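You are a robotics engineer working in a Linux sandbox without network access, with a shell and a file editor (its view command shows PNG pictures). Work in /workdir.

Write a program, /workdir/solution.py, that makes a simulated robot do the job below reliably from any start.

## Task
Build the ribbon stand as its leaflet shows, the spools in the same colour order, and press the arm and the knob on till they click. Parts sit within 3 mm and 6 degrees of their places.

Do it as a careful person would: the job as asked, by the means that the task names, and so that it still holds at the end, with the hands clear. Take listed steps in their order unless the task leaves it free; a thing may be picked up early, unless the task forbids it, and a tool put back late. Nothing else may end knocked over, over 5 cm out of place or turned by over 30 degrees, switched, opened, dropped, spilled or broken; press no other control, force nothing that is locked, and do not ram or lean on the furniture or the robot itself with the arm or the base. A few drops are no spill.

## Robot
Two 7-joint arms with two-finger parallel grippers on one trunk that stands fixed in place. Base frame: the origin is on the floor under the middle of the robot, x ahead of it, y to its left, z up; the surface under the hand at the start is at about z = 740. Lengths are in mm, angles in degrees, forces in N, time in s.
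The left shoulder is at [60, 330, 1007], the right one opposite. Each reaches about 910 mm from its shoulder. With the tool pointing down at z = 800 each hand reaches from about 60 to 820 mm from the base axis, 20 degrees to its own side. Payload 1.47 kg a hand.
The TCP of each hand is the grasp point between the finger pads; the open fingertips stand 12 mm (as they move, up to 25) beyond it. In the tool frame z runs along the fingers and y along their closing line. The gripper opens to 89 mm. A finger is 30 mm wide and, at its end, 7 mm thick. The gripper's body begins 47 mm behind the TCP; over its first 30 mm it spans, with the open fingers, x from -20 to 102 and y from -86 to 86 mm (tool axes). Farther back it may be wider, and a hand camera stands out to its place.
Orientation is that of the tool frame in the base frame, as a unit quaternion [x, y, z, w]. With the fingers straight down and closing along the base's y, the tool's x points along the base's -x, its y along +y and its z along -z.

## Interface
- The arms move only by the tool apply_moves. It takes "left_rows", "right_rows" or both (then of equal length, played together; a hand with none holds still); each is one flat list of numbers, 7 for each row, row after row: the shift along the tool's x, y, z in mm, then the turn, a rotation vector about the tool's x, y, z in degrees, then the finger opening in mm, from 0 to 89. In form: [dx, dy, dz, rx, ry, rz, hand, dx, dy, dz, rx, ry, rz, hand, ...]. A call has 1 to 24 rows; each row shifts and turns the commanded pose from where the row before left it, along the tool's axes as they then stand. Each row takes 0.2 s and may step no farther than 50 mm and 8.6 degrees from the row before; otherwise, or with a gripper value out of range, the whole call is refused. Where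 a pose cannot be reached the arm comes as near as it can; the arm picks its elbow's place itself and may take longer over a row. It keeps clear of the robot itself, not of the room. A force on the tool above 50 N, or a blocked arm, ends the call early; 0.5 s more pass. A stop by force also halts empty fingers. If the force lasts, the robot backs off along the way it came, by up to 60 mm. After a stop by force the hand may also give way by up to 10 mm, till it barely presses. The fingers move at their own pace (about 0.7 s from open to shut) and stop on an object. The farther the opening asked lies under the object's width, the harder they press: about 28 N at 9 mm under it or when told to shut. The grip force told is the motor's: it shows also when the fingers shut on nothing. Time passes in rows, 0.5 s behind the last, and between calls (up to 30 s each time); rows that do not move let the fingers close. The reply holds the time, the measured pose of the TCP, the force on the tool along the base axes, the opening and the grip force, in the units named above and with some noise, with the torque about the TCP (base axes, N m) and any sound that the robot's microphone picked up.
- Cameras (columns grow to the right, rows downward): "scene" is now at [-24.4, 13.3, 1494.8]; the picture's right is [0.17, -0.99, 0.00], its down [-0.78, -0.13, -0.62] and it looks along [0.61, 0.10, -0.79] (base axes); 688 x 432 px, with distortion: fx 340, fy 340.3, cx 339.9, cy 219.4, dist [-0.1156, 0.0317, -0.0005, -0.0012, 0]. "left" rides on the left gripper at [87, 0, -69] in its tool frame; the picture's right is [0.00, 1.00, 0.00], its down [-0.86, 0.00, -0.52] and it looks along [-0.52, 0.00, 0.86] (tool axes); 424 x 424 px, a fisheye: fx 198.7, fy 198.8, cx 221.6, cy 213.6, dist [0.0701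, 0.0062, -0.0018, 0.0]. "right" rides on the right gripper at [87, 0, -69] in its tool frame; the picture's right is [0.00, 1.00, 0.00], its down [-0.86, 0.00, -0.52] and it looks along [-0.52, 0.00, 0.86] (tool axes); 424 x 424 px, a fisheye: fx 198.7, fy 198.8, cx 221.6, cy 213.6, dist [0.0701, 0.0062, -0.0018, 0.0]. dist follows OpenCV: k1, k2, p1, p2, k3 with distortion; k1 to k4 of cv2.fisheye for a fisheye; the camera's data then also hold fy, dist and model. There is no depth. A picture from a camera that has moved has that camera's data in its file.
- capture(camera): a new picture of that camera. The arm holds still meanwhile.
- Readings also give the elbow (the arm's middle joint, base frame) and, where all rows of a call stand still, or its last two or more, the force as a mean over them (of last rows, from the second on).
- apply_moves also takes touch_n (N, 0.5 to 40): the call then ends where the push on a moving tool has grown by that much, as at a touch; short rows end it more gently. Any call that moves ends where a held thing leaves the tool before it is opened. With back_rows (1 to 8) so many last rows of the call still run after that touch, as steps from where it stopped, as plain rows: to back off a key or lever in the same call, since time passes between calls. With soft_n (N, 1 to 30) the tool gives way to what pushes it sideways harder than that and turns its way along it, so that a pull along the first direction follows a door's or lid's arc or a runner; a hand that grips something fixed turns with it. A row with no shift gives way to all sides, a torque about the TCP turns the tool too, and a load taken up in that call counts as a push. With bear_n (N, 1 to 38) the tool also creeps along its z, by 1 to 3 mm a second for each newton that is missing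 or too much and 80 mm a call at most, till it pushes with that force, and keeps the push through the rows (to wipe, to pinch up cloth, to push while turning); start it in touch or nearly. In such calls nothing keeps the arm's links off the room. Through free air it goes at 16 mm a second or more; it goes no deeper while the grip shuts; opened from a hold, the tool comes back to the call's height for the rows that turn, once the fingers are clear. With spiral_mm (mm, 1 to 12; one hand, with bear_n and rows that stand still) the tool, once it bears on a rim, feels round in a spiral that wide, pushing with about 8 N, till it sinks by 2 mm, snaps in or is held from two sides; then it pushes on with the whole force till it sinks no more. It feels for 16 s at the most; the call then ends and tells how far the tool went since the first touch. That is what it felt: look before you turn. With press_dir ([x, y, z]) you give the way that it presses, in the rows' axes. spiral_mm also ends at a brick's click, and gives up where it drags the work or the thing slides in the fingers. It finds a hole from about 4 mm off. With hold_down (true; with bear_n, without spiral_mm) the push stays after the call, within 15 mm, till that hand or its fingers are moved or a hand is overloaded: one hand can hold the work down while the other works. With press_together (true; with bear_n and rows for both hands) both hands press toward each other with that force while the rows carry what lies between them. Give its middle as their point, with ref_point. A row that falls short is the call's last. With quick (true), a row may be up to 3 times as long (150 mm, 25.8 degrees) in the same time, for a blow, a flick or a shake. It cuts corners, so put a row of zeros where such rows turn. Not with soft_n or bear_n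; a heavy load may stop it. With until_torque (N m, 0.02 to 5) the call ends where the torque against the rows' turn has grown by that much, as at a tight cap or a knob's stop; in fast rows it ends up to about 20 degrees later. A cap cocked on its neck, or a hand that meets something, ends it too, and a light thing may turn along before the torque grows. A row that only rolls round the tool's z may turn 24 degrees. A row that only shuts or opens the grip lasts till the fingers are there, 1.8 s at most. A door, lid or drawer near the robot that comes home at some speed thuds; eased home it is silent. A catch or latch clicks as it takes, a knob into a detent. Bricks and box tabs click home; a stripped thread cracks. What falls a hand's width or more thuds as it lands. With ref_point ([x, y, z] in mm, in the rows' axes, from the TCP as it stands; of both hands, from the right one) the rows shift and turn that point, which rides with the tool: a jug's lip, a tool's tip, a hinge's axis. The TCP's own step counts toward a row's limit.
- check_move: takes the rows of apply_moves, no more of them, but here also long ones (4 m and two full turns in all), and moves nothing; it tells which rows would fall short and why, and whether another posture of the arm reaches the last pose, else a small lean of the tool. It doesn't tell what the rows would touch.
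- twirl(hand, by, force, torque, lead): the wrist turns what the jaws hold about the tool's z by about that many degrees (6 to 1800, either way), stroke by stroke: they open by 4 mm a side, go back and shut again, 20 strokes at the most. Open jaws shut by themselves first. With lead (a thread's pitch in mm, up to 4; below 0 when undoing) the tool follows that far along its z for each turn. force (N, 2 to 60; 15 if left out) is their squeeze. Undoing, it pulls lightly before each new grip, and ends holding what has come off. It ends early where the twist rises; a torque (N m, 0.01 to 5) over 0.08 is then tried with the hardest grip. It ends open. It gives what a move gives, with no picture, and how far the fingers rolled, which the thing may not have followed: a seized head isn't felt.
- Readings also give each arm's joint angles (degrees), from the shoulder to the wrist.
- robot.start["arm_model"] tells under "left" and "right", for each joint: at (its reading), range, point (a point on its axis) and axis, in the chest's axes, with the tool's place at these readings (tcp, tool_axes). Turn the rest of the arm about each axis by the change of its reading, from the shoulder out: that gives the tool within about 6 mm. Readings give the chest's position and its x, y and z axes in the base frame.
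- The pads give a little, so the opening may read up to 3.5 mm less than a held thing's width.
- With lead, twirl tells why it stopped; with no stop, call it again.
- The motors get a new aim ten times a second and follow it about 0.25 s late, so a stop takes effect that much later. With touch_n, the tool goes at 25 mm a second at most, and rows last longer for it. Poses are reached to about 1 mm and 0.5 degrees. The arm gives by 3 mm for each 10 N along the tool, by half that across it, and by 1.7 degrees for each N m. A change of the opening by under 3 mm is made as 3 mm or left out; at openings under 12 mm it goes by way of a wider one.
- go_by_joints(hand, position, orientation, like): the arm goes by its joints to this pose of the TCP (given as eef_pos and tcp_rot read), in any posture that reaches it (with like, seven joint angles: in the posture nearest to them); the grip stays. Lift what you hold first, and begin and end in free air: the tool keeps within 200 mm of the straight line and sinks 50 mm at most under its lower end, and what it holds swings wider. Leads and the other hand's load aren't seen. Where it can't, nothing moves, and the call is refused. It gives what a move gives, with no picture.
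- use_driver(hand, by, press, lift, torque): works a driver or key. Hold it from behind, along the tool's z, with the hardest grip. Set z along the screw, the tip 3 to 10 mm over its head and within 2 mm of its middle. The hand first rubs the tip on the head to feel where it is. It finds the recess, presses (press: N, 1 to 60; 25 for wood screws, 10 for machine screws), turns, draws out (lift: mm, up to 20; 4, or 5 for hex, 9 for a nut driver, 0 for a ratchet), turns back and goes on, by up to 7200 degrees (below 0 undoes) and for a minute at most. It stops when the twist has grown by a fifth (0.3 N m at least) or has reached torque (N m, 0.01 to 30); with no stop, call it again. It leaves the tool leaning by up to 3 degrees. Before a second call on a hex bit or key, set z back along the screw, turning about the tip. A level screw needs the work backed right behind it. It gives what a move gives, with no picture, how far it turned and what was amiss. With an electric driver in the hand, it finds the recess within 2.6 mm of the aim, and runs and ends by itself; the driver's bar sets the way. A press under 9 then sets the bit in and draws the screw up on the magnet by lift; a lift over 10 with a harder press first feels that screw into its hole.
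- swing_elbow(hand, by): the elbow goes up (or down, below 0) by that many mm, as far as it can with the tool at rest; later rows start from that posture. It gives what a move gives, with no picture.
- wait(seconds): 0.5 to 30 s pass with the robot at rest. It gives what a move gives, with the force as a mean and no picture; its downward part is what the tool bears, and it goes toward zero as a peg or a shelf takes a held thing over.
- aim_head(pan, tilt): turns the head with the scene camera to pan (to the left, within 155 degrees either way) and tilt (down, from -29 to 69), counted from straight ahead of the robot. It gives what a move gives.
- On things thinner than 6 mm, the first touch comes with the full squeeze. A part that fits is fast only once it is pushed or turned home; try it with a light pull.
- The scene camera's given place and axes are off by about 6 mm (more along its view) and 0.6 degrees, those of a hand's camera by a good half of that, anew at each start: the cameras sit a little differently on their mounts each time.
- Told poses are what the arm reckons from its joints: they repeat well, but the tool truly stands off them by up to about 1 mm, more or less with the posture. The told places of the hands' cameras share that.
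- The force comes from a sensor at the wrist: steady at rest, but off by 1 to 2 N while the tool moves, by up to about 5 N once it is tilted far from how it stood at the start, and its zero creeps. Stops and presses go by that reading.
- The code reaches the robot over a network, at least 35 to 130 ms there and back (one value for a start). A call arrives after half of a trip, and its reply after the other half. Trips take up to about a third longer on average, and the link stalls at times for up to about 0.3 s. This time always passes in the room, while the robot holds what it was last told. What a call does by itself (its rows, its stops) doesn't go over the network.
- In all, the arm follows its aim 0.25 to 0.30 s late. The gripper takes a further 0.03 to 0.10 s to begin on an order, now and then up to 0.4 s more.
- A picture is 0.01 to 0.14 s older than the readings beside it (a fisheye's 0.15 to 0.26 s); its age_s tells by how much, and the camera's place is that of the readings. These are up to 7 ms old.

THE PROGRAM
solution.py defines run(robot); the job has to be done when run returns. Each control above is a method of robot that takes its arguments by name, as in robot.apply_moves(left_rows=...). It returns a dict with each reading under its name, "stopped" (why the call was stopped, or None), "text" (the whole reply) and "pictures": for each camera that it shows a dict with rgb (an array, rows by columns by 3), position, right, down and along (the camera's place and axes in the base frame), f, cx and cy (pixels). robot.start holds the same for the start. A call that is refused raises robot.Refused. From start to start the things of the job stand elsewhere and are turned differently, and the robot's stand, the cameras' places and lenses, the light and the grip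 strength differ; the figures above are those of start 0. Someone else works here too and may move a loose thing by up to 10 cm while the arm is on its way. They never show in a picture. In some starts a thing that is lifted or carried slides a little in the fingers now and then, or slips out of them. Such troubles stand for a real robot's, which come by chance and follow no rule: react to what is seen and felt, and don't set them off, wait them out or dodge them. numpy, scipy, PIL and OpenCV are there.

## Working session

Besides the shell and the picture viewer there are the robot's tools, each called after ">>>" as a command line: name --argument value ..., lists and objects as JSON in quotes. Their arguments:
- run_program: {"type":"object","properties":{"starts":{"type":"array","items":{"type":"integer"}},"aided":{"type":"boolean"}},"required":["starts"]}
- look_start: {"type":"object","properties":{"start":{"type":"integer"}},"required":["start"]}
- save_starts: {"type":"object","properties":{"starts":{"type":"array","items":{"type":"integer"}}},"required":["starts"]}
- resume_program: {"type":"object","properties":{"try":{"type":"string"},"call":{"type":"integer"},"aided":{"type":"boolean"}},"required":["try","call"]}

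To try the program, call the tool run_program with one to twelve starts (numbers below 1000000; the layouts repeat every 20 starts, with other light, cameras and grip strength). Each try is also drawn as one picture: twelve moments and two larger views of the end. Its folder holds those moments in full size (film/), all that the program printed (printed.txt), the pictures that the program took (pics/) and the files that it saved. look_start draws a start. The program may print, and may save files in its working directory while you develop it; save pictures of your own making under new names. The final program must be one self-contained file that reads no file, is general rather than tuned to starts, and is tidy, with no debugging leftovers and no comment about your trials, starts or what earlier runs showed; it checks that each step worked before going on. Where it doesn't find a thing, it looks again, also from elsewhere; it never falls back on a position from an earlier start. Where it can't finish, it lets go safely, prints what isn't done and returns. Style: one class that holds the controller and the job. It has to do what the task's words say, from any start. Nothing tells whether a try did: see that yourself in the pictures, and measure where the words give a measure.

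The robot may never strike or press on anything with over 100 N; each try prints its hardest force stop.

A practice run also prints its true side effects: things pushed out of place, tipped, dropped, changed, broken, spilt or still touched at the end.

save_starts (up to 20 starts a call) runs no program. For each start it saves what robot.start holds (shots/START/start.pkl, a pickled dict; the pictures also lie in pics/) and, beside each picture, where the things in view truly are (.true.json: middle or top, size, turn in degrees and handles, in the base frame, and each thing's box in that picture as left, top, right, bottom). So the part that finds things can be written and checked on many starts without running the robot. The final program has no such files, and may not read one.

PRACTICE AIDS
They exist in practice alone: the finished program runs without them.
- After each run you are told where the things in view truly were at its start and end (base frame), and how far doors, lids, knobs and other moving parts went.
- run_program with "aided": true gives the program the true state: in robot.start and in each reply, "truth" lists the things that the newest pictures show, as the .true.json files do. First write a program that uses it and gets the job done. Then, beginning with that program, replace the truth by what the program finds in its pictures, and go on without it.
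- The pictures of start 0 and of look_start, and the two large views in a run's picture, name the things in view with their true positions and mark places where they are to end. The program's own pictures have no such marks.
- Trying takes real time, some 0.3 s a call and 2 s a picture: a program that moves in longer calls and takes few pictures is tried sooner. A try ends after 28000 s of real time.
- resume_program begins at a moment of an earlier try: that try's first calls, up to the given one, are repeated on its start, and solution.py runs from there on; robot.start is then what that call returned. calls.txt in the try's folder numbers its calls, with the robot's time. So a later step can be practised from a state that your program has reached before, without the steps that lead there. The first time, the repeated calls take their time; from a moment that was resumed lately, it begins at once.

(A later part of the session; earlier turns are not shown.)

```bash
cd /workdir; cat dev/src/a_geometry.py dev/src/b_motion.py
```

```text
"""Builds the ribbon stand: upright, arm, five spools in the leaflet's order, knob.

The left hand looks, carries and fits; the right hand backs the upright against
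the pushes. Parts are found by fitting edge models to the left hand's pictures.
Lengths are in mm, angles in degrees, forces in N; poses are 4x4 matrices.
"""
from contextlib import contextmanager, suppress
from functools import lru_cache
from itertools import product
from types import SimpleNamespace as Record

import cv2
import numpy as np
from numpy.linalg import inv, norm
from scipy import ndimage
from scipy.optimize import linear_sum_assignment
from scipy.spatial import ConvexHull
from scipy.spatial.transform import Rotation

UP = np.array([0.0, 0.0, 1.0])
GAMMA = 2.2


def unit(v):
    v = np.asarray(v, float)
    return v / (norm(v, axis=-1, keepdims=True) + 1e-12)


def wrap(angle):
    return (angle + 180.0) % 360.0 - 180.0


def bearing(v):
    return np.degrees(np.arctan2(v[1], v[0]))


def between(a, b):
    """The angle between two directions."""
    return np.degrees(np.arccos(np.clip(unit(a) @ unit(b), -1, 1)))


def pose(rotation=np.eye(3), position=(0, 0, 0)):
    result = np.eye(4)
    result[:3, :3] = rotation
    result[:3, 3] = position
    return result


def shift(x, y, z):
    return pose(position=(x, y, z))


def turn(x, y, z):
    """A turn by a rotation vector."""
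    return pose(cv2.Rodrigues(np.radians([float(x), float(y), float(z)]))[0])


def turn_of(frame):
    return Rotation.from_matrix(frame[:3, :3]).as_rotvec(degrees=True)


def apply(frame, points):
    return np.asarray(points, float) @ frame[:3, :3].T + frame[:3, 3]


def apply_each(frames, points):
    frames = np.asarray(frames)
    return points @ frames[:, :3, :3].transpose(0, 2, 1) + frames[:, None, :3, 3]


def apart(a, b):
    """The distance and the angle between two poses."""
    return norm(b[:3, 3] - a[:3, 3]), norm(turn_of(inv(a) @ b))


def blend(a, b, share):
    """The pose that lies a share of the way from one to another."""
    return shift(*(share * (b - a)[:3, 3])) @ a @ turn(*(share * turn_of(inv(a) @ b)))


def tool_pose(point, heading, tilt, at=(0, 0, 0)):
    """The tool with its own point `at` on `point` and its closing line level.

    The camera's side faces `heading`; a positive tilt raises the camera.
    """
    (a, c), (b, s) = np.cos(np.radians([heading, tilt])), np.sin(np.radians([heading, tilt]))
    rotation = np.array([[a * c, b, a * s], [b * c, -a, b * s], [s, 0, -c]])
    return pose(rotation, np.asarray(point, float) - rotation @ np.asarray(at, float))


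def tool_angles(tool):
    """Heading and tilt of a tool pose."""
    heading = bearing(tool[:3, 1]) + 90
    ahead = turn(0, 0, heading)[:3, 0]
    return wrap(heading), np.degrees(np.arctan2(tool[:3, 2] @ ahead, -tool[2, 2]))


def improve(misses, x, weight, spreads):
    """One robust least-squares step for unknowns that are expected within 1 of zero."""
    miss = misses(x)
    slope = np.column_stack([(misses(x + 0.01 * axis) - miss) / 0.01 for axis in np.eye(len(x))])
    step = np.zeros(len(x))
    for spread in spreads:
        trust = weight / (1 + ((miss + slope @ step) / spread) ** 2) ** 1.5
        step = -np.linalg.solve(slope.T @ (trust[:, None] * slope) + np.eye(len(x)), slope.T @ (trust * miss) + x)
    return x + step


def ring(radius, z, count=48):
    angles = np.linspace(0, 2 * np.pi, count, endpoint=False)
    return np.column_stack([radius * np.cos(angles), radius * np.sin(angles), np.full(count, float(z))])


def lathe(*profile):
    """Corners of a round body, from (radius, z) pairs."""
    return np.vstack([ring(radius, z) for radius, z in profile])


def lattice(xs, ys, zs):
    return np.stack(np.meshgrid(xs, ys, zs, indexing="ij"), -1).reshape(-1, 3).astype(float)


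def rectangle(x0, x1, y0, y1, z):
    return np.array([[x0, y0, z], [x1, y0, z], [x1, y1, z], [x0, y1, z]], float)


def skin(bodies, spacing):
    """Points about a spacing apart over the faces of convex bodies, corners first."""
    weights = lattice(range(13), range(13), [0]) / 12
    weights[:, 2] = 1 - weights.sum(1)
    faces = [(weights[weights[:, 2] >= 0] @ body[ConvexHull(body).simplices]).reshape(-1, 3) for body in bodies]
    points = np.vstack([np.empty((0, 3)), *bodies, *faces])
    return points[np.unique((points / spacing).round(), axis=0, return_index=True)[1]]


def model(bodies, outlines=(), spacing=2.5):
    """Edge samples of convex bodies and of (polygon, normal) outlines on their faces."""
    edges, solids = [], []
    for corners in bodies:
        hull = ConvexHull(corners)
        normals = hull.equations[:, :3]
        solids.append(np.unique(hull.equations.round(5), axis=0))
        for face, neighbours in enumerate(hull.neighbors):
            for k, other in enumerate(neighbours):
                cosine = normals[face] @ normals[other]
                if face < other and cosine < 0.99999:
                    a, b = corners[np.delete(hull.simplices[face], k)]
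                    edges.append((a, b, normals[face], normals[other], cosine < 0.5))
    for polygon, normal in outlines:
        edges += [(a, b, normal, normal, True) for a, b in zip(polygon, np.roll(polygon, 1, 0))]
    rows = []
    for a, b, first, second, sharp in edges:
        count = max(1, round(norm(b - a) / spacing))
        rows += [np.r_[a + (b - a) * (k + 0.5) / count, (b - a) / count, first, second, sharp] for k in range(count)]
    rows = np.array(rows)
    return Record(points=rows[:, :3], steps=rows[:, 3:6], first=rows[:, 6:9], second=rows[:, 9:12],
                  sharp=rows[:, 12] > 0, solids=solids, bodies=bodies, outlines=outlines,
                  skin=skin(bodies, 18), middle=(rows[:, :3].min(0) + rows[:, :3].max(0)) / 2)


def joined(*placed):
    """One model from (model, pose) pairs."""
    return model([apply(frame, body) for part, frame in placed for body in part.bodies],
                 [(apply(frame, polygon), frame[:3, :3] @ normal)
                  for part, frame in placed for polygon, normal in part.outlines])


def behind(solids, eye, points):
    """Which points the convex solids hide from the eye."""
    hidden = np.zeros(len(points), bool)
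    for planes in solids:
        start = planes[:, :3] @ eye + planes[:, 3] + 0.25
        rate = (points - eye) @ planes[:, :3].T + 1e-12
        crossing = -start / rate
        entry = np.where(rate < 0, crossing, 0).max(1)
        hidden |= np.maximum(entry, 0) < np.minimum(np.where(rate > 0, crossing, 1).min(1), 1)
    return hidden


def fingertip(opening):
    """How far the fingertips stand beyond the TCP."""
    return np.sqrt(55.0 ** 2 - (opening / 2 - 9.0) ** 2) - 30.0


def finger_bodies(opening):
    """Corners of both pads and their links, in the tool frame."""
    tip, half = fingertip(opening), opening / 2
    pad = np.vstack([lattice((-15, 15), (half, half + 7.5), [tip]),
                     lattice((-15, 15), (half, half + 10), [tip - 40]),
                     lattice((-9, 9), [half + 22], [tip - 48])])
    link = np.vstack([lattice((-13, 13), (half + 3, half + 27), [tip - 42]),
                      lattice((-19, 19), (half + 3, half + 42), [tip - 68]),
                      lattice((-19, 19), (14, 56), [-85])])
    return [body * [1, side, 1] for body in (pad, link) for side in (1, -1)]


def hand_bodies(opening):
    """Corners of the fingers, the gripper's body, the box on it, the camera and the last link, in the tool frame."""
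    return [*finger_bodies(opening),
            np.vstack([lattice((-20, 20), (-54, 54), [-47]), lattice((-38, 38), (-50, 50), (-115, -150))]),
            lattice((-56, -32), (-21, 21), (-76, -116)),
            np.vstack([lattice((68, 104), (-22, 22), (-58, -100)), lattice((38, 80), (-22, 22), [-150])]),
            lathe((46, -150), (46, -285))[::6]]


@lru_cache(None)
def hand_skin(opening):
    bodies = hand_bodies(opening)
    return np.vstack([skin(bodies[:2], 14), skin(bodies[2:4], 22), skin(bodies[4:], 32)])


WRIST = 72 * unit(lattice((-1, 0, 1), (-1, 0, 1), (-1, 0)))

# The plinth's x runs from the socket to the far end. The other parts share the
# axes of the finished stand: z along the arm, x up; their seats lie on that axis.
HUES = {"red": 25, "yellow": 79, "green": 138, "blue": 242, "purple": 305}
HUE_LIMITS = (-15, 52, 110, 205, 272, 340)
SPOOL = model([lathe((28, 0), (28, 20))],
              [(ring(radius, z), side * UP) for radius in (7.6, 15.9) for z, side in ((0, -1), (20, 1))])
PARTS = ("plinth", "upright", *HUES, "arm", "knob")
MODELS = {
    "plinth": model([np.vstack([lathe((6, 0), (6, 28))[::3] + corner for corner in rectangle(-89, 89, -39, 39, 0)])],
                    [(rectangle(-76.5, -53.5, -22.5, 22.5, 28), UP)], spacing=3.5),
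    "upright": model([np.vstack([lathe((21.7, -22), (21.7, 0)), lattice([-88], (-21.7, 21.7), (-22, 0))])],
                     [(ring(6.3, 0), UP)]),
    "arm": model([lathe((5, -16), (6, -15), (6, 0)), lathe((10, 0), (10, 5)),
                  lathe((6, 5), (6, 110)), lathe((4, 110), (4, 119.2), (3.3, 120))]),
    "knob": model([lathe((13, 0), (13, 11), (12, 17), (6, 19.3), (1, 20))], [(ring(4.8, 0), -UP)]),
    "rest": model([lattice((-50, 50), (-20, 20), (0, 4))]
                  + [lattice((x - 4, x + 4), (y - 3, y + 3), (4, 21)) for x in (-42, 42) for y in (-10, 10)]),
    **{colour: SPOOL for colour in HUES},
}
UPRIGHT_ON_PLINTH = pose([[0, 0, 1], [0, -1, 0], [1, 0, 0]], (-54, 0, 96))
LEANING = shift(-78, 0, -11) @ turn(0, -2, 0) @ shift(78, 0, 11)
ARM_ON_REST = pose([[0, 0, 1], [0, -1, 0], [1, 0, 0]], (-58, 0, 20))
SOCKET, TENON, COLLAR, SHOULDER, TIP, KNOB = 20.0, 16.0, 5.0, 110.0, 120.0, 20.0
FIRST_SPOOL, SPOOL_PITCH, SPOOL_SAG = 5.5, 20.5, 1.5
ARM_WITH_REST = joined((MODELS["arm"], np.eye(4)), (MODELS["rest"], inv(ARM_ON_REST)))

# The ways in which a loose part can lie on the table, the usual one first.
ON_SIDE = pose(ARM_ON_REST[:3, :3])
LYING = {
    "plinth": [np.eye(4)],
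    "upright": [shift(33, 0, 22), shift(11, 0, 88) @ ON_SIDE, shift(33, -11, 22) @ turn(90, 0, 0)],
    "arm": [ARM_ON_REST, shift(-52, 0, 10.2) @ turn(0, 2.2, 0) @ ON_SIDE],
    "knob": [np.eye(4), shift(-9, 0, 13) @ ON_SIDE, shift(0, 0, 20) @ turn(180, 0, 0)],
    **{colour: [np.eye(4), shift(-10, 0, 28) @ ON_SIDE, shift(-6, 0, 16) @ turn(0, 35, 0)] for colour in HUES},
}
LEVEL = 0.99
# Points at which a part shows its colour, with its range of hue, least saturation and highest log brightness.
PATCHES = {
    "plinth": (lattice(range(-35, 85, 15), (-25, 0, 25), [22]), (0, 360), 0.0, -0.05),
    "upright": (lattice(range(-58, -15, 8), (-10, 0, 10), [-8]), (30, 95), 0.1, 0.5),
    "arm": (lattice([0], [0], range(10, 105, 5)), (30, 95), 0.1, 0.5),
    "knob": (np.vstack([ring(3, 10, 6), ring(7, 10, 12)]), (-20, 85), 0.1, -0.3),
    **{colour: (ring(22, 17, 24), HUE_LIMITS[k:k + 2], 0.1, 0.5) for k, colour in enumerate(HUES)},
}
GRIP_POINTS = {"plinth": (-85.75, 0, 23), "upright": (-36, 0, -11), "arm": (0, 0, 56), "knob": (0, 0, 9),
               **{colour: (0, 0, 10) for colour in HUES}}
ON_TABLE, TUMBLED = (5, 5, 0.1, 0.1, 0.1, 5), (5, 5, 6, 15, 15, 5)

# The leaflet's frame lies on its foot line under the "from above" panel, x toward its back.
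LEAFLET_LEAN, LEAFLET_LEFT, LEAFLET_TOP = 27.0, 338.0, 268.0
PANEL_ON_LEAFLET = turn(0, LEAFLET_LEAN, 0) @ pose([[0, 0, -1], [-1, 0, 0], [0, 1, 0]], (0, 0, 48))
STRIPES = -27.8 + 14.8 * np.arange(5)
PANEL = model([], [(rectangle(-68, 68, -33, 33, 0), UP), (rectangle(-35, 39, -20, 20, 0), UP)])

# The map of heights: its corner, cell size and cell count, and the gaps that it tells apart.
MAP_CORNER, MAP_CELL, MAP_SIZE = np.array([60.0, -630.0]), 3.0, (320, 480)
GAPS = (3, 6, 12, 18, 30)
CLUTTER_HEIGHT, CHAIR_HEIGHT = 66.0, 185.0

SIDES = {"left": 1, "right": -1}
LOOKOUTS = [tool_pose(point, 0, 25) for point in ((440, 370, 1030), (440, 170, 1030), (420, 0, 1030))]
HOMES = {"left": LOOKOUTS[0], "right": tool_pose((380, -400, 1050), 100, 0)}
HOVER, BRACE_OPENING = 70.0, 18.0
EASY = 4.5
BLOCKED, GRIP_PUSH, FIRM_PUSH = 8.0, 12.0, 43.0
FEED_LIMITS = {"upright": 10.0, "knob": 4.0}
OFFSETS = [(0, 0), *-ring(1.6, 0, 6)[:, :2], *-ring(2.6, 0, 8)[:, :2]]
ATTEMPTS = 16


class RibbonStand:
    """The controller and the job. A step that goes wrong raises RuntimeError."""

    def __init__(self, robot):
        self.robot = robot
        self.state = robot.start
        self.hand = "left"
        self.opening = {hand: 89.0 for hand in SIDES}
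        self.aim = {hand: self.tool(hand) for hand in SIDES}
        self.shoulder = {hand: np.add(robot.start["chest position"], robot.start["arm_model"][hand]["point"][0])
                         for hand in SIDES}
        self.told_mount = {hand: inv(self.tool(hand)) @ self.camera_pose(robot.start["pictures"][hand])
                           for hand in SIDES}
        self.mount = dict(self.told_mount)
        self.table = 740.0
        self.cells = lattice(*(MAP_CORNER[k] + MAP_CELL * np.arange(MAP_SIZE[k]) for k in (0, 1)), [self.table])
        self.surroundings = np.full(MAP_SIZE, CHAIR_HEIGHT, np.float32)
        self.bare = np.zeros(MAP_SIZE, bool)
        self.leaflet = None
        self.parts = {}
        self.order = []
        self.steps = []
        self.done = []
        self.held = None
        self.holder = "left"
        self.in_hand = None
        self.held_width = 0.0
        self.picked_at = None
        self.allowance = 0.0
        self.braced = False
        self.clicked = False

    # ------------------------------------------------------------------ moving

    @contextmanager
    def using(self, hand):
        """Makes a hand the one that moves and looks."""
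        before, self.hand = self.hand, hand
        try:
            yield
        finally:
            self.hand = before

    def tool(self, hand=None):
        hand = hand or self.hand
        return pose(Rotation.from_quat(self.state[f"{hand}_tcp_rot"]).as_matrix(), self.state[f"{hand}_eef_pos"])

    def width(self):
        return self.state[f"{self.hand}_width"]

    def joints(self):
        return self.state[f"{self.hand}_joint angles"]

    def force(self):
        return np.array(self.state.get(f"{self.hand}_mean force", self.state[f"{self.hand}_ft_force"]))

    def rows(self, hand, path):
        steps = inv([self.aim[hand], *path[:-1]]) @ np.array(path)
        return [float(value) for step in steps for value in (*step[:3, 3], *turn_of(step), self.opening[hand])]

    def take_in(self, reply, halted=()):
        """Adopts a reply's readings; the aims of halted hands are where these now stand."""
        self.state = reply
        self.aim.update({hand: self.tool(hand) for hand in halted})
        self.clicked |= "snap" in str(reply.get("heard"))
        if self.held and reply[f"{self.holder}_width"] < 0.7 * self.held_width:
            name, self.held = self.held, None
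            del self.parts[name]
            raise RuntimeError(f"the {name} slipped out of the fingers")

    def play(self, paths, **options):
        """Moves the hands through their lists of poses; tells whether they got to the end."""
        for first in range(0, max(map(len, paths.values())), 24):
            pieces = {hand: path[first:first + 24] for hand, path in paths.items()}
            reply = self.robot.apply_moves(**{f"{hand}_rows": self.rows(hand, piece) for hand, piece in pieces.items()},
                                           **options)
            self.aim.update({hand: piece[-1] for hand, piece in pieces.items()})
            self.take_in(reply, paths if reply["stopped"] else ())
            if reply["stopped"]:
                return False
        return True

    def pause(self):
        self.take_in(self.robot.wait(seconds=0.5))

    def grip(self, opening):
        if opening != self.opening[self.hand]:
            self.opening[self.hand] = opening
            self.play({self.hand: [self.aim[self.hand]]})

    def slide(self, goal, step=20.0, **options):
        """Moves the hand in a straight line; tells whether nothing stopped it."""
        start = self.aim[self.hand]
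        distance, angle = apart(start, goal)
        count = int(max(distance / step, angle / 6)) + 1
        return self.play({self.hand: [blend(start, goal, (k + 1) / count) for k in range(count)]}, **options)

    def approach(self, goal, touch):
        """Moves the held part to a tool pose unless it touches; a mere jolt in the fingers does not count."""
        return any(self.slide(goal, touch_n=touch) for _ in range(2))

    def advance(self, way, **options):
        return self.slide(shift(*way) @ self.aim[self.hand], **options)

    def settle(self, goal):
        """Brings the hand in free air exactly onto a nearby pose, and corrects its reckoned aim by the readings."""
        at_rest = self.force()
        for _ in range(4):
            if not self.slide(goal, step=12.0) or norm(self.force() - at_rest) > BLOCKED:
                raise RuntimeError(f"the {self.hand} hand met something")
            distance, angle = apart(self.tool(), goal)
            self.aim[self.hand] = blend(goal, self.tool(), 1.0 if distance > 1.6 or angle > 0.7 else 0.3)
            if distance < 0.8 and angle < 0.3:
                break

    def travel(self, goal):
        """Moves the hand to a pose by the best way that keeps clear of all known things."""
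        path = next(filter(self.reachable, self.routes(goal)[:10]), None)
        if path is None:
            raise RuntimeError(f"the {self.hand} hand found no way to {goal[:3, 3].round()}")
        for piece in np.array_split(path, len(path) // 8 + 1):
            self.raise_elbow()
            if not self.play({self.hand: piece}):
                raise RuntimeError(f"the {self.hand} hand met something on its way")
        distance, angle = apart(self.tool(), goal)
        if distance > 12 or angle > 5:
            raise RuntimeError(f"the {self.hand} hand fell short of {goal[:3, 3].round()}")
        self.settle(goal)

    def raise_elbow(self):
        """Swings an elbow that has sunk to the side back up, away from the furniture."""
        if abs(np.prod(np.sin(np.radians(self.joints()[1:3])))) > 0.5:
            self.take_in(self.robot.swing_elbow(hand=self.hand, by=150.0), [self.hand])

    def reachable(self, path):
        picks = np.unique(np.linspace(0, len(path) - 1, 24).round().astype(int))
        reply = self.robot.check_move(**{f"{self.hand}_rows": self.rows(self.hand, np.array(path)[picks])})
        return not any("would fall short" in key for key in reply)

    def unfold(self):
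        """Brings the arm by its joints into its plainest posture, high above the table."""
        home = tool_pose((480, 330 * SIDES[self.hand], 1130), 0, 0)
        self.advance((home[:3, 3] - self.tool()[:3, 3]) * [0.3, 0.3, 1])
        with suppress(self.robot.Refused):
            self.take_in(self.robot.go_by_joints(
                hand=self.hand, position=home[:3, 3].tolist(), like=[0, 0, 0, 110, 0, 90, 0],
                orientation=Rotation.from_matrix(home[:3, :3]).as_quat().tolist()), [self.hand])

    def go_home(self):
        """Lifts the hand and takes it to its place of rest above the table."""
        self.advance(UP * max(0.0, self.table + 170 - self.tool()[2, 3]), touch_n=12.0)
        try:
            self.travel(HOMES[self.hand])
        except RuntimeError:
            self.unfold()

    # ------------------------------------------------------------------ planning

    @staticmethod
    def cell_of(points):
        index = ((np.asarray(points)[..., :2] - MAP_CORNER) / MAP_CELL + 0.5).astype(np.int32)
        return np.clip(index[..., 0], 0, MAP_SIZE[0] - 1), np.clip(index[..., 1], 0, MAP_SIZE[1] - 1)

    @staticmethod
    def widen(image, radius):
        size = 2 * round(radius / MAP_CELL) + 1
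        return cv2.dilate(image.astype(np.float32), cv2.getStructuringElement(cv2.MORPH_ELLIPSE, (size, size)))

    def footprint(self, points):
        corners = cv2.convexHull(np.column_stack(self.cell_of(points)[::-1]))
        return cv2.fillConvexPoly(np.zeros(MAP_SIZE, np.uint8), corners, 1) > 0

    def obstacles(self, *ignore):
        """Maps of the heights over the table that the hand must clear, widened by each of the gaps."""
        heights = self.surroundings.copy()
        bodies = [apply(frame, body) for name, frame in self.parts.items() if name not in (*ignore, self.held)
                  for body in MODELS[name].bodies]
        if self.hand == "left" and self.braced:
            bodies += [apply(self.tool("right"), body) for body in hand_bodies(self.opening["right"])]
        for body in bodies:
            heights = np.maximum(heights, self.footprint(body) * (body[:, 2].max() - self.table))
        heights[heights <= 0] = -99
        return np.stack([self.widen(heights, gap) for gap in (0, *GAPS)], -1)

    def strain(self, tools):
        """How awkward tool poses are for the arm with its elbow up, and where its wrist then is."""
        def angle(a, b, about):
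            return np.abs(np.degrees(np.arctan2((np.cross(a, b) * about).sum(1), (a * b).sum(1))))

        x, z = tools[:, :3, 0], tools[:, :3, 2]
        flange = tools[:, :3, 3] - 247 * z - self.shoulder[self.hand]
        offset = unit(flange * [1, 1, 0])
        for _ in range(8):
            wrist = flange - 76 * offset
            span, out = norm(wrist, axis=1), unit(wrist * [1, 1, 0])
            fold = np.arccos(np.clip((span ** 2 + 351 ** 2 - 298 ** 2) / (2 * span * 351), -1, 1))
            pitch = (np.arcsin(wrist[:, 2] / span) - fold - np.radians(12.75))[:, None]
            forearm = out * np.cos(pitch) + UP * np.sin(pitch)
            hinge = unit(np.cross(forearm, z))
            offset = unit(offset + np.cross(z, hinge))
        loads = np.maximum(0, [(span - 560) / 80, (250 - norm(wrist[:, :2], axis=1)) / 100,
                               (angle(np.cross(UP, out), hinge, forearm) - 70) / 65,
                               (45 - angle(forearm, z, hinge)) / 27, (angle(x, offset, z) - 115) / 55])
        return (loads ** 2).sum(0) + 100 * (loads > 1).any(0), wrist + self.shoulder[self.hand]

    def hand_points(self):
        """Points all over the hand and what it holds, in the tool frame."""
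        points = hand_skin(round(self.width()))
        return np.vstack([points, apply(self.in_hand, MODELS[self.held].skin)]) if self.held else points

    def gap(self, points, maps):
        """For each set of points, its least distance from the obstacles; below 0 where it hits one."""
        height = points[..., 2] - self.table
        over = height[..., None] - maps[self.cell_of(points)]
        return np.where(height.min(-1) < 0.5, -1, np.maximum(over, (-1, 0.5, *GAPS[:-1])).min((-1, -2)).clip(max=30))

    def rate(self, tools, points, maps):
        """The strain of tool poses and the gaps that they leave."""
        strain, wrists = self.strain(np.asarray(tools))
        return strain, np.minimum(self.gap(apply_each(tools, points), maps), self.gap(wrists[:, None] + WRIST, maps))

    def cost(self, tools, points, maps):
        """Below 100 for tool poses that can be taken; the lower, the easier and roomier."""
        strain, gap = self.rate(tools, points, maps)
        return strain + np.where(gap > 0, 8 / (np.abs(gap) + 1), 100)

    def courses(self, first, last):
        """Lists of stops (x, y, z, heading, tilt): straight, over the top, and low with the tilt left to the end."""
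        yield np.array([first, last])
        easy = self.shoulder[self.hand][:2] * [1, 0.7] + [400, 0]
        for rise, pull, lean in product((0, 40, 90, 150, 220), (0, 0.4, 0.8), (1, 0)):
            stops = np.array([first, first, last, last])
            stops[1:3, 2] = max(first[2], last[2]) + rise
            stops[1:3, :2] += pull * (easy - stops[1:3, :2])
            stops[1:3, 4] *= lean
            yield stops
        for rise, back, share in product((0, 20) if self.held else (), (20, 70, 120, 180), (0, 0.2, 0.4)):
            stops = np.array([first, first, last, last])
            stops[1:3, 2] = first[2] + rise
            stops[2, :2] -= back * np.sign(last[4]) * turn(0, 0, last[3])[:2, 0]
            stops[1:3, 4] = first[4] + share * (last[4] - first[4])
            yield stops

    def hazard(self, path, maps):
        """How badly the held part would fall along a path: from high up, on edge and rolling, or onto other things."""
        middles = path[:, :3] @ self.in_hand @ [*MODELS[self.held].middle, 1]
        tipped = norm(np.cross(path[1:, 2, :3], path[0, 2, :3]), axis=1)
        sideways = np.abs((np.diff(middles, axis=0) * path[1:, :3, 1]).sum(1))
        falls = (middles[1:, 2] - self.table) / 100 * (0.3 + tipped * (1 + sideways / 8))
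        return 0.15 * falls.sum() + 0.1 * (maps[self.cell_of(middles)][:, -2] > 0).sum()

    def routes(self, goal):
        """Clear ways from the hand's pose to a goal, the best first."""
        start, points, maps = self.aim[self.hand], self.hand_points(), self.obstacles()
        first, last = (np.r_[tool[:3, 3], tool_angles(tool)] for tool in (start, goal))
        spin, stride = wrap(last[3] - first[3]), 20 if self.held else 30
        found = []
        for winding in (spin, spin - np.copysign(360, spin)):
            last[3] = first[3] + winding
            for stops in self.courses(first, last):
                pace = np.cumsum([0, *norm(np.diff(stops, axis=0) / [stride, stride, stride, 6.5, 6.5], axis=1)])
                marks = np.linspace(0, pace[-1], int(pace[-1]) + 2)
                states = np.column_stack([np.interp(marks, pace, column) for column in stops.T])
                path = np.array([start, *(tool_pose(s[:3], s[3], s[4]) for s in states), goal])
                if not self.unwound(path):
                    continue
                strain, gap = self.rate(path, points, maps)
                wanted = np.minimum(18, np.minimum(gap[0] + 4 * marks, gap[-1] + 4 * marks[::-1]))
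                tight, leaving = np.maximum(wanted - gap[1:-1], 0).max(), np.cumprod(strain >= 100).sum()
                if (gap[2:-1] > 0).all() and (strain[min(leaving, 12):] < 100).all():
                    if len(stops) == 2 and pace[-1] < 8 and not tight and strain.max() < strain[[0, -1]].max() + 0.2:
                        return [path]
                    found.append((pace[-1] / 25 + strain[leaving:].max(initial=0) + tight / 3
                                  + (self.hazard(path, maps) if self.held else 0), path))
        return [path for _, path in sorted(found, key=lambda entry: entry[0])]

    def unwound(self, path):
        """Whether a path keeps the hand's roll away from the last joint's stops."""
        out = path[:, :3, 3] - self.shoulder[self.hand]
        roll = np.degrees(np.unwrap(np.arctan2(path[:, 1, 1], path[:, 0, 1]) - np.arctan2(out[:, 1], out[:, 0]))) + 90
        roll += 360 * round((self.joints()[6] * SIDES[self.hand] - roll[0]) / 360)
        return abs(roll[-1]) < 180
```

```bash
cd /workdir; cat dev/src/c_vision.py dev/src/d_finding.py
```

```text
    # ------------------------------------------------------------------ pictures

    @staticmethod
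    def camera_pose(picture):
        axes = np.column_stack([picture["right"], picture["down"], picture["along"]])
        return pose(Rotation.from_matrix(axes).as_matrix(), picture["position"])

    def make_view(self, picture):
        rgb = np.asarray(picture["rgb"], np.float32)
        fingers = [ConvexHull(body).equations - [0, 0, 0, 0.2] for body in finger_bodies(self.width() + 0.5)]
        smooth, light = (cv2.GaussianBlur(image, (0, 0), 0.6) for image in (rgb, rgb ** GAMMA))
        return Record(rgb=rgb, smooth=smooth, light=light, lens=picture, fingers=fingers, hand=self.hand,
                      tool=self.camera_pose(picture) @ inv(self.told_mount[self.hand]),
                      held=self.held, in_hand=self.in_hand)

    def look(self, place=None):
        """A picture by the hand at rest, from a tool pose if one is given."""
        if place is not None:
            self.travel(place)
        self.pause()
        return self.make_view(self.robot.capture(camera=self.hand)["pictures"][self.hand])

    def camera(self, view):
        return view.tool @ self.mount[view.hand]

    @staticmethod
    def pixels(lens, points):
        """Fisheye projection of points given in the camera's frame."""
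        radius = np.hypot(points[..., 0], points[..., 1]) + 1e-9
        angle = np.arctan2(radius, points[..., 2])
        scale = angle * np.polyval([*np.asarray(lens["dist"])[::-1], 1], np.minimum(angle, 1.5) ** 2) / radius
        return np.stack([lens["f"] * scale * points[..., 0] + lens["cx"],
                         lens["fy"] * scale * points[..., 1] + lens["cy"]], -1)

    def project(self, view, points):
        return self.pixels(view.lens, apply(inv(self.camera(view)), points))

    @staticmethod
    def sample(image, pixels):
        flat = pixels.reshape(-1, 2).astype(np.float32)
        rows = np.resize(flat, (len(flat) // 1024 + 1, 1024, 2))
        values = cv2.remap(image, rows, None, cv2.INTER_LINEAR, borderMode=cv2.BORDER_REPLICATE)
        return values.reshape(-1, 3)[:len(flat)].reshape(*pixels.shape[:-1], 3)

    def in_sight(self, view, points, blockers=()):
        """Which points show in the picture past the hand and the (solids, pose) blockers."""
        camera = self.camera(view)
        rays = unit(apply(inv(camera), points))
        seen = (rays[:, 2] > 0.55) & (rays[:, 1] < 0.6 * rays[:, 2])
        pixels = self.pixels(view.lens, rays)
        seen &= (pixels > 2).all(1) & (pixels < np.array(view.rgb.shape[1::-1]) - 3).all(1)
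        for solids, frame in [(view.fingers, view.tool), *blockers]:
            local = inv(frame)
            seen[seen] = ~behind(solids, apply(local, camera[:3, 3]), apply(local, points[seen]))
        return seen

    def colours(self, view, points):
        """Colours at those of the points that are in sight."""
        return self.sample(view.smooth, self.project(view, points[self.in_sight(view, points)]))

    def table_white(self, view, centre, radii):
        """The colour of the bare table around a place."""
        colours = self.colours(view, np.vstack([ring(r, self.table) for r in radii]) + [centre[0], centre[1], 0])
        if len(colours) < 8:
            return np.full(3, 170.0)
        return np.median(colours[colours.min(1) >= np.percentile(colours.min(1), 55)], 0) + 1

    @staticmethod
    def tint(colours, white):
        """Hue, saturation and log brightness of colours, relative to a white."""
        red, green, blue = np.moveaxis(np.log(colours / white + 0.05), -1, 0)
        a, b = red - green, (red + green) / 2 - blue
        return np.degrees(np.arctan2(b, a)), np.hypot(a, b), (red + green + blue) / 3

    # ------------------------------------------------------------------ edge fitting

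    def match_edges(self, view, shape, frame, reach, blockers):
        """For the visible edge samples of a shape, the picture's edges within `reach` pixels."""
        eye = apply(inv(frame), self.camera(view)[:3, 3])
        rays = unit(eye - shape.points)
        first, second = (rays * shape.first).sum(1), (rays * shape.second).sum(1)
        index = np.flatnonzero((first * second < 0) | (shape.sharp & (np.minimum(first, second) > 0.2)))
        index = index[self.in_sight(view, apply(frame, shape.points[index]), [(shape.solids, frame), *blockers])]
        points = shape.points[index]
        pixels = self.project(view, apply(frame, points))
        along = self.project(view, apply(frame, points + shape.steps[index])) - pixels
        length = np.minimum(norm(along, axis=1), 4.0)
        along = unit(along)
        across = along[:, ::-1] * [1, -1]
        offsets = np.arange(-reach - 2, reach + 2.01, 0.5)
        line = pixels[:, None] + offsets[:, None] * across[:, None]
        light = sum(self.sample(view.light, line + k * along[:, None]) for k in (-1, 0, 1)) / 3
        shade = light ** (1 / GAMMA)
        slope, true_slope = (norm(change + 1.5 * (change - change.mean(2, keepdims=True)), axis=2)
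                             for change in (2 * np.gradient(profile, axis=1) for profile in (shade, light)))
        peak = (slope >= np.roll(slope, 1, 1)) & (slope > np.roll(slope, -1, 1)) & (np.abs(offsets) <= reach)
        contrast = slope / (shade.mean(2) + 40)
        strength = peak * contrast ** 2 / (contrast ** 2 + 0.085 ** 2)
        rows = np.arange(len(index))
        best = (strength * contrast ** 0.25 * np.exp(-0.8 * (offsets / reach) ** 2)).argmax(1)
        top = best + np.argmax([true_slope[rows, best + k] for k in range(-2, 3)], 0) - 2
        before, middle, after = (true_slope[rows, top + k] for k in (-1, 0, 1))
        bend = np.minimum(before - 2 * middle + after, -1e-3)
        distance = offsets[top] + np.clip(0.25 * (before - after) / bend, -0.3, 0.3)
        return Record(points=points, targets=pixels + distance[:, None] * across, across=across,
                      distance=distance, length=length, strength=strength[rows, best])

    def fit(self, views, shape, guess, slack, reaches=(6, 4, 3, 2, 2), pivot=None, in_hand=False, blockers=()):
        """Fits a shape's pose to the pictures; gives the pose and the share of its edges that show.

        `slack` is how far the guess may be off: three shifts and three turns about
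        the pivot, in the base's axes or, for a held part, the tool's.
        """
        centre = apply(guess, shape.points.mean(0)) if pivot is None else np.asarray(pivot, float)
        slack = np.asarray(slack, float)

        def placed(x):
            return shift(*(centre + x[:3] * slack[:3])) @ turn(*(x[3:] * slack[3:])) @ shift(*-centre) @ guess

        def in_room(view, x):
            return view.tool @ placed(x) if in_hand else placed(x)

        def matched(x, reach):
            return [self.match_edges(view, shape, in_room(view, x), reach, [*blockers] + (
                [(MODELS[view.held].solids, view.tool @ view.in_hand)] if view.held and not in_hand else []))
                for view in views]

        def misses(x):
            return np.concatenate([((self.project(view, apply(in_room(view, x), m.points)) - m.targets)
                                    * m.across).sum(1) for view, m in zip(views, matches)])

        x = np.zeros(6)
        for reach in reaches:
            matches = matched(x, reach)
            weight = np.concatenate([m.length * m.strength for m in matches])
            if weight.sum() < 10:
                return guess, 0.0
            x = improve(misses, x, 0.3 * weight, reach / np.array([1, 2, 3, 4, 4]))
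        matches = matched(x, 2)
        shown = sum((m.length * m.strength * np.exp(-0.5 * m.distance ** 2)).sum() for m in matches)
        return placed(x), shown / (sum(m.length.sum() for m in matches) + 5)

    def edge_map(self, view, xs, ys, z):
        """Edges of the picture laid on a level plane, as their doubled direction."""
        points = lattice(xs, ys, [z])
        pixels = self.project(view, points).reshape(len(xs), len(ys), 2)
        image = cv2.GaussianBlur(np.log(self.sample(view.smooth, pixels) + 30), (0, 0), 0.7)
        image += 1.5 * (image - image.mean(2, keepdims=True))
        dx, dy = np.gradient(image, axis=(0, 1))
        doubled = ((dx + 1j * dy) ** 2).sum(2) / ((dx ** 2 + dy ** 2).sum(2) + 0.07 ** 2)
        seen = self.in_sight(view, points) & (self.leaflet_height(points) <= 0)
        return (doubled * seen.reshape(doubled.shape)).astype(np.complex64)

    def sweep(self, view, shape, lying, centre, radius, headings):
        """The poses on the table at which a shape's top view best fits the picture, each with its score."""
        points, steps = apply(lying, shape.points), shape.steps @ lying[:3, :3].T
        rays = unit(apply(inv(lying), [0, 0, 2000]) - shape.points)
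        first, second = (rays * shape.first).sum(1), (rays * shape.second).sum(1)
        use = (first * second < 0) | (shape.sharp & (np.minimum(first, second) > 0.2))
        use &= ~behind(shape.solids, apply(inv(lying), [0, 0, 2000]), shape.points)
        run = np.cumsum(norm(steps[:, :2], axis=1) * use)
        index = np.searchsorted(run, (np.arange(70) + 0.5) / 70 * run[-1])
        spots = points[index, 0] + 1j * points[index, 1]
        normals = -np.exp(2j * np.arctan2(steps[index, 1], steps[index, 0]))
        levels = 4 * np.round(points[index, 2] / 4 + 0.01)
        cell, size = 2.0, int(radius) + 1
        border = int(np.abs(spots).max() / cell) + 2
        span = (np.arange(size + 2 * border) - border - (size - 1) / 2) * cell
        maps = {z: self.edge_map(view, centre[0] + span, centre[1] + span, self.table + z) for z in set(levels)}
        scores = np.zeros((len(headings), size, size), np.float32)
        for score, heading in zip(scores, headings):
            spin = np.exp(1j * np.radians(heading))
            for spot, normal, z in zip(spots * spin / cell, normals * spin ** 2, levels):
                i, j = border + round(spot.real), border + round(spot.imag)
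                score += (maps[z][i:i + size, j:j + size] * np.complex64(normal.conjugate())).real / len(spots)
        peaks = np.argwhere((scores == ndimage.maximum_filter(scores, (7, 7, 7), mode="wrap")) & (scores > 0.15))
        peaks = sorted(peaks, key=lambda peak: -scores[tuple(peak)])[:40]
        return [(scores[k, i, j], shift(centre[0] + span[border + i], centre[1] + span[border + j], self.table)
                 @ turn(0, 0, headings[k]) @ lying) for k, i, j in peaks]

    # ------------------------------------------------------------------ finding things

    def leaflet_height(self, points):
        """How high the leaflets stand over the table at these places; below 0 beside them."""
        if self.leaflet is None:
            return np.full(len(points), -1.0)
        x, y, _ = apply(inv(self.leaflet), points).T
        x = x + np.clip(-0.1 * (y + 60), 0, 30)
        return np.where(y < LEAFLET_LEFT, np.minimum(x / np.tan(np.radians(LEAFLET_LEAN)), LEAFLET_TOP), -1.0)

    def calibrate(self, views, names):
        """Refines the camera's place on the hand from parts seen in several attitudes."""
        starts = [shift(0, 0, -self.table) @ self.parts[name] for name in names]
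        slack = np.r_[4, 4, 4, 0.4, 0.4, 0.4, 0.2, np.full(3 * len(names), 10.0)]
        table = self.table

        def adopt(x):
            x = x * slack
            self.mount[self.hand] = self.told_mount[self.hand] @ shift(*x[:3]) @ turn(*x[3:6])
            self.table = table + x[6]
            for name, start, (dx, dy, spin) in zip(names, starts, x[7:].reshape(-1, 3)):
                self.parts[name] = shift(dx, dy, self.table) @ start @ turn(0, 0, spin * (name not in HUES))

        def misses(x):
            adopt(x)
            return np.concatenate([((self.project(view, apply(self.parts[name], m.points)) - m.targets)
                                    * m.across).sum(1) for view, name, m in matches])

        matches = []
        for view, name in product(views, names):
            frame, support = self.fit([view], MODELS[name], self.parts[name], [6, 6, 5, 0.3, 0.3, 2], (9, 6, 4, 3, 2))
            if support > 0.6:
                matches.append((view, name, self.match_edges(view, MODELS[name], frame, 2, [])))
        if not matches:
            raise RuntimeError(f"the {self.hand} camera cannot be calibrated")
        x = np.zeros(len(slack))
        for _ in range(3):
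            x = improve(misses, x, 0.05 * np.concatenate([m.length * m.strength for *_, m in matches]), (8, 2, 1, 0.6))
        adopt(x)

    def read_leaflet(self, views):
        """Finds the leaflet by its "from above" panel and reads the spools' order off it."""
        places = lattice(np.arange(450, 950, 5), np.arange(-250, 300, 3), [self.table])
        stripes = apply(PANEL_ON_LEAFLET, lattice(STRIPES, (-10, 0, 10), [0]))
        border = apply(PANEL_ON_LEAFLET, lattice((-50, -15, 20, 55), (-26, 26), [0]))
        paper = apply(PANEL_ON_LEAFLET, np.vstack([lattice((-76, 76), (-20, 20), [0]), lattice((25, 55), [42], [0])]))

        def reading(view, feet):
            def at(points):
                return self.sample(view.smooth, self.project(view, feet[:, None] + points))

            white = np.median(at(paper), 1, keepdims=True) + 1
            hue, saturation, _ = self.tint(at(stripes).reshape(-1, 5, 3, 3).mean(2), white)
            match = np.exp(-(wrap(hue[..., None] - list(HUES.values())) / 40) ** 2)
            dark = (self.tint(at(border), white)[2] < -0.5).mean(1) * self.in_sight(view, feet + stripes[7])
            return match * (np.minimum(saturation / 0.2, 1) * dark[:, None])[..., None]

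        foot = places[sum(reading(view, places).max(1).prod(1) for view in views).argmax()]
        match = sum(reading(view, foot[None])[0] for view in views)
        slots, colours = linear_sum_assignment(-match)
        panel, support = self.fit(views, PANEL, shift(*foot) @ PANEL_ON_LEAFLET, (8, 8, 0.1, 0.1, 0.1, 4))
        if support < 0.4 or match[slots, colours].min() < 0.25:
            raise RuntimeError("the leaflet cannot be read")
        self.leaflet = panel @ inv(PANEL_ON_LEAFLET)
        self.order = [list(HUES)[k] for k in colours]

    def likeness(self, name, views, frame):
        """The share of a part's patch that shows the part's colour."""
        patch, (low, high), palest, brightest = PATCHES[name]
        patch = apply(frame, patch)
        verdicts = []
        for view in views:
            hue, saturation, light = self.tint(self.colours(view, patch),
                                               self.table_white(view, patch.mean(0), (36, 50, 70, 100)))
            verdicts += [*(((hue - low) % 360 < high - low) & (saturation > palest) & (light < brightest))]
        return sum(verdicts) / (len(verdicts) + 2)

    def middle(self, name, frame=None):
        return apply(self.parts[name] if frame is None else frame, MODELS[name].middle)

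    def taken(self, name, frame):
        """Whether another known part is where this one would be."""
        point = self.middle(name, frame)
        return any((planes @ inv(place) @ [*point, 1]).max() < 5 for other, place in self.parts.items()
                   if other != name and (name, other) != ("arm", "rest") for planes in MODELS[other].solids)

    def shape(self, name, frame):
        """The model of a part together with what goes with it: its rest, or all that is built."""
        if name == "arm" and self.on_rest(frame):
            return ARM_WITH_REST
        return self.assembly(self.done) if name in self.done else MODELS[name]

    def guesses(self, name, views, ways, centre=None, radius=260):
        """Rough poses of a part that lies in one of these ways; without a centre, all across the table."""
        found = []
        for lying, view in product(ways, views):
            around = (self.leaflet[0, 3] - 140, view.tool[1, 3]) if centre is None else centre
            headings = [0] if name in (*HUES, "knob") and abs(lying[2, 2]) > LEVEL else range(0, 360, 5)
            shape = self.shape(name, shift(0, 0, self.table) @ lying)
            found += [(score * (self.likeness(name, views, frame) - 0.4), frame)
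                      for score, frame in self.sweep(view, shape, lying, around, radius, headings)
                      if not self.taken(name, frame)]
        return [frame for score, frame in sorted(found, key=lambda entry: -entry[0])[:8 * len(views)] if score > 0]

    def best_fit(self, name, views, guesses, slacks=(ON_TABLE,), least=0.4):
        """The pose near the guesses that the pictures bear out best, or None; a later slack must do clearly better."""
        best = None
        for (k, slack), guess in product(enumerate(slacks), guesses):
            frame, support = self.fit(views, self.shape(name, guess), guess, slack,
                                      blockers=self.blockers(self.done if name in self.done else []))
            support = support * min(1, 0.3 + self.likeness(name, views, frame)) - 0.06 * k
            if support > least:
                best, least = frame, support
        return best

    def on_rest(self, arm):
        rest = arm @ inv(ARM_ON_REST)
        return abs(rest[2, 3] - self.table) < 3 and rest[2, 2] > LEVEL

    def turn_over(self, name):
        """Records that a part faces the other way."""
        self.parts[name] = self.parts[name] @ shift(0, 0, 2 * MODELS[name].middle[2]) @ turn(180, 0, 0)

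    def note(self, name, frame):
        """Records where a part is; an arm that lies on its rest also tells where that is."""
        if frame is None:
            raise RuntimeError(f"the {name} is not in sight")
        self.parts[name] = frame
        if name in HUES and frame[2, 2] < 0:
            self.turn_over(name)
        if name == "arm" and self.on_rest(frame):
            self.parts["rest"] = frame @ inv(ARM_ON_REST)

    def map_table(self, views):
        """Maps the bare table, and the heights of the leaflets, the clutter and the chair at the corner."""
        bare = np.zeros(MAP_SIZE, bool)
        leaflets = self.leaflet_height(self.cells).reshape(MAP_SIZE)
        for view in views:
            image = self.sample(view.smooth, self.project(view, self.cells)).reshape(*MAP_SIZE, 3)
            hue, saturation, light = self.tint(image, self.table_white(view, self.middle("upright"), (70, 110, 150)))
            plain = np.hypot(*np.gradient(cv2.GaussianBlur(light, (0, 0), 0.8))) < 0.055
            plain &= (light > -1.0) & ((saturation < 0.2) | (np.abs(wrap(hue - 235)) < 40) & (saturation < 0.5))
            bare |= plain & self.in_sight(view, self.cells).reshape(MAP_SIZE) & (leaflets <= 0)
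        x, y = self.cells[:, :2].T.reshape(2, *MAP_SIZE)
        near = x < self.leaflet[0, 3]
        labels = ndimage.label(ndimage.binary_opening(bare & near, iterations=2))[0]
        known = self.widen(sum(self.footprint(apply(frame, np.vstack(MODELS[name].bodies)))
                               for name, frame in self.parts.items()), 18) > 0
        top = self.footprint(self.cells[labels.ravel() == 1 + np.bincount(labels[known], minlength=2)[1:].argmax()])
        front = np.median(np.where(top, x, np.inf).min(0)[top.any(0)]) - 3
        left = np.median(np.where(top, y, -np.inf).max(1)[top.any(1)]) + 3
        top = (x > front + 9) & (y < left - 9) & (y > y[top].min()) & (self.widen(leaflets, 9) <= 0)
        clutter = ndimage.binary_opening(top & near & ~bare & ~known, iterations=3)
        chair = (x < front - 55) & (y > left - 120)
        self.bare = top & ~clutter & near
        self.surroundings = np.maximum.reduce(
            [leaflets, CLUTTER_HEIGHT * clutter, CHAIR_HEIGHT * chair]).astype(np.float32)

    def vantage(self, point, heading, tilt, distance):
        """An easy tool pose near this attitude from which the camera sees a point past what the hand holds."""
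        options = list(product(range(-60, 61, 15), (-10, 0, 10), (0, 40, 90)))
        sight = unit([0, -0.45 if self.held else -0.1, 1])
        tools = [tool_pose(point, heading + a, tilt + b, apply(self.mount[self.hand], sight * (distance + c)))
                 for a, b, c in options]
        costs = self.cost(tools, self.hand_points(), self.obstacles())
        return tools[np.argmin(costs + (np.abs(options) / [60, 30, 150]).sum(1))]

    @staticmethod
    def lookouts(again):
        """Tool poses that overlook the table, different and more of them when it is done again."""
        places = LOOKOUTS + [tool_pose((400, y, 1030), -60, 10) for y in (100, 330) if again]
        return [shift(60 * (again % 3), -40 * (again % 2), 15 * (again % 4)) @ place for place in places]

    def close_views(self, point):
        """Pictures of a place in three quite different attitudes."""
        return [self.look(self.vantage(point, heading * SIDES[self.hand], tilt, 210))
                for heading, tilt in ((80, 35), (60, -5), (-100, 45))]

    def survey(self, again):
        """Reads the leaflet, finds the parts, calibrates the camera and maps the table."""
        with self.using("right"):
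            self.travel(HOMES["right"])
        self.parts, self.mount = {}, dict(self.told_mount)
        views = [self.look(place) for place in self.lookouts(again)]
        self.read_leaflet(views[:3])
        for name in PARTS:
            self.note(name, self.best_fit(name, views, self.guesses(name, views, LYING[name][:1])))
        self.map_table(views)
        views += self.close_views(np.mean([self.middle(name) for name in ("upright", *HUES)], 0))
        self.calibrate(views, ["plinth", "upright", *HUES])
        for name in ("arm", "knob"):
            self.note(name, self.best_fit(name, views, [self.parts[name]], least=0.3))
        self.read_leaflet(views[:3])
        self.map_table(views)

    def recover(self, name, views):
        """Looks for a part that has fallen or been moved: on the table, on other things or leaning on them."""
        flat = LYING[name][name == "arm"]
        ways, slacks = [*LYING[name], shift(0, 0, 20) @ flat, shift(0, 0, 28) @ flat], (ON_TABLE, TUMBLED)
        rough = self.best_fit(name, views, self.guesses(name, views, ways), slacks, 0.3)
        searches = [] if rough is None else [([rough], self.middle(name, rough), 30)]
        if self.done:
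            searches.append(([], self.middle("plinth"), 120))
        for guesses, centre, radius in searches:
            views = self.close_views(centre)
            frame = self.best_fit(name, views, guesses + self.guesses(name, views, ways, centre, radius), slacks)
            if frame is not None:
                self.note(name, frame)
                return

    def find_hole(self, name):
        """Looks which side of the loose upright or knob has the hole."""
        hole = model([], MODELS[name].outlines)
        outward = self.parts[name][:3, :3] @ hole.first[0]
        if outward @ (self.shoulder["left"] + 900 * UP - self.middle(name)) < 0:
            self.turn_over(name)
            outward = -outward
        heading, tilt = (0, 25) if outward[2] > 0.7 else (bearing(-outward), 65)
        view = self.look(self.vantage(self.parts[name][:3, 3], heading, tilt, 160))
        self.relocate(name, view)
        if self.fit([view], hole, self.parts[name], (1, 1, 1, 0.1, 0.1, 0.1), (3, 2, 2))[1] < 0.35:
            self.turn_over(name)
```

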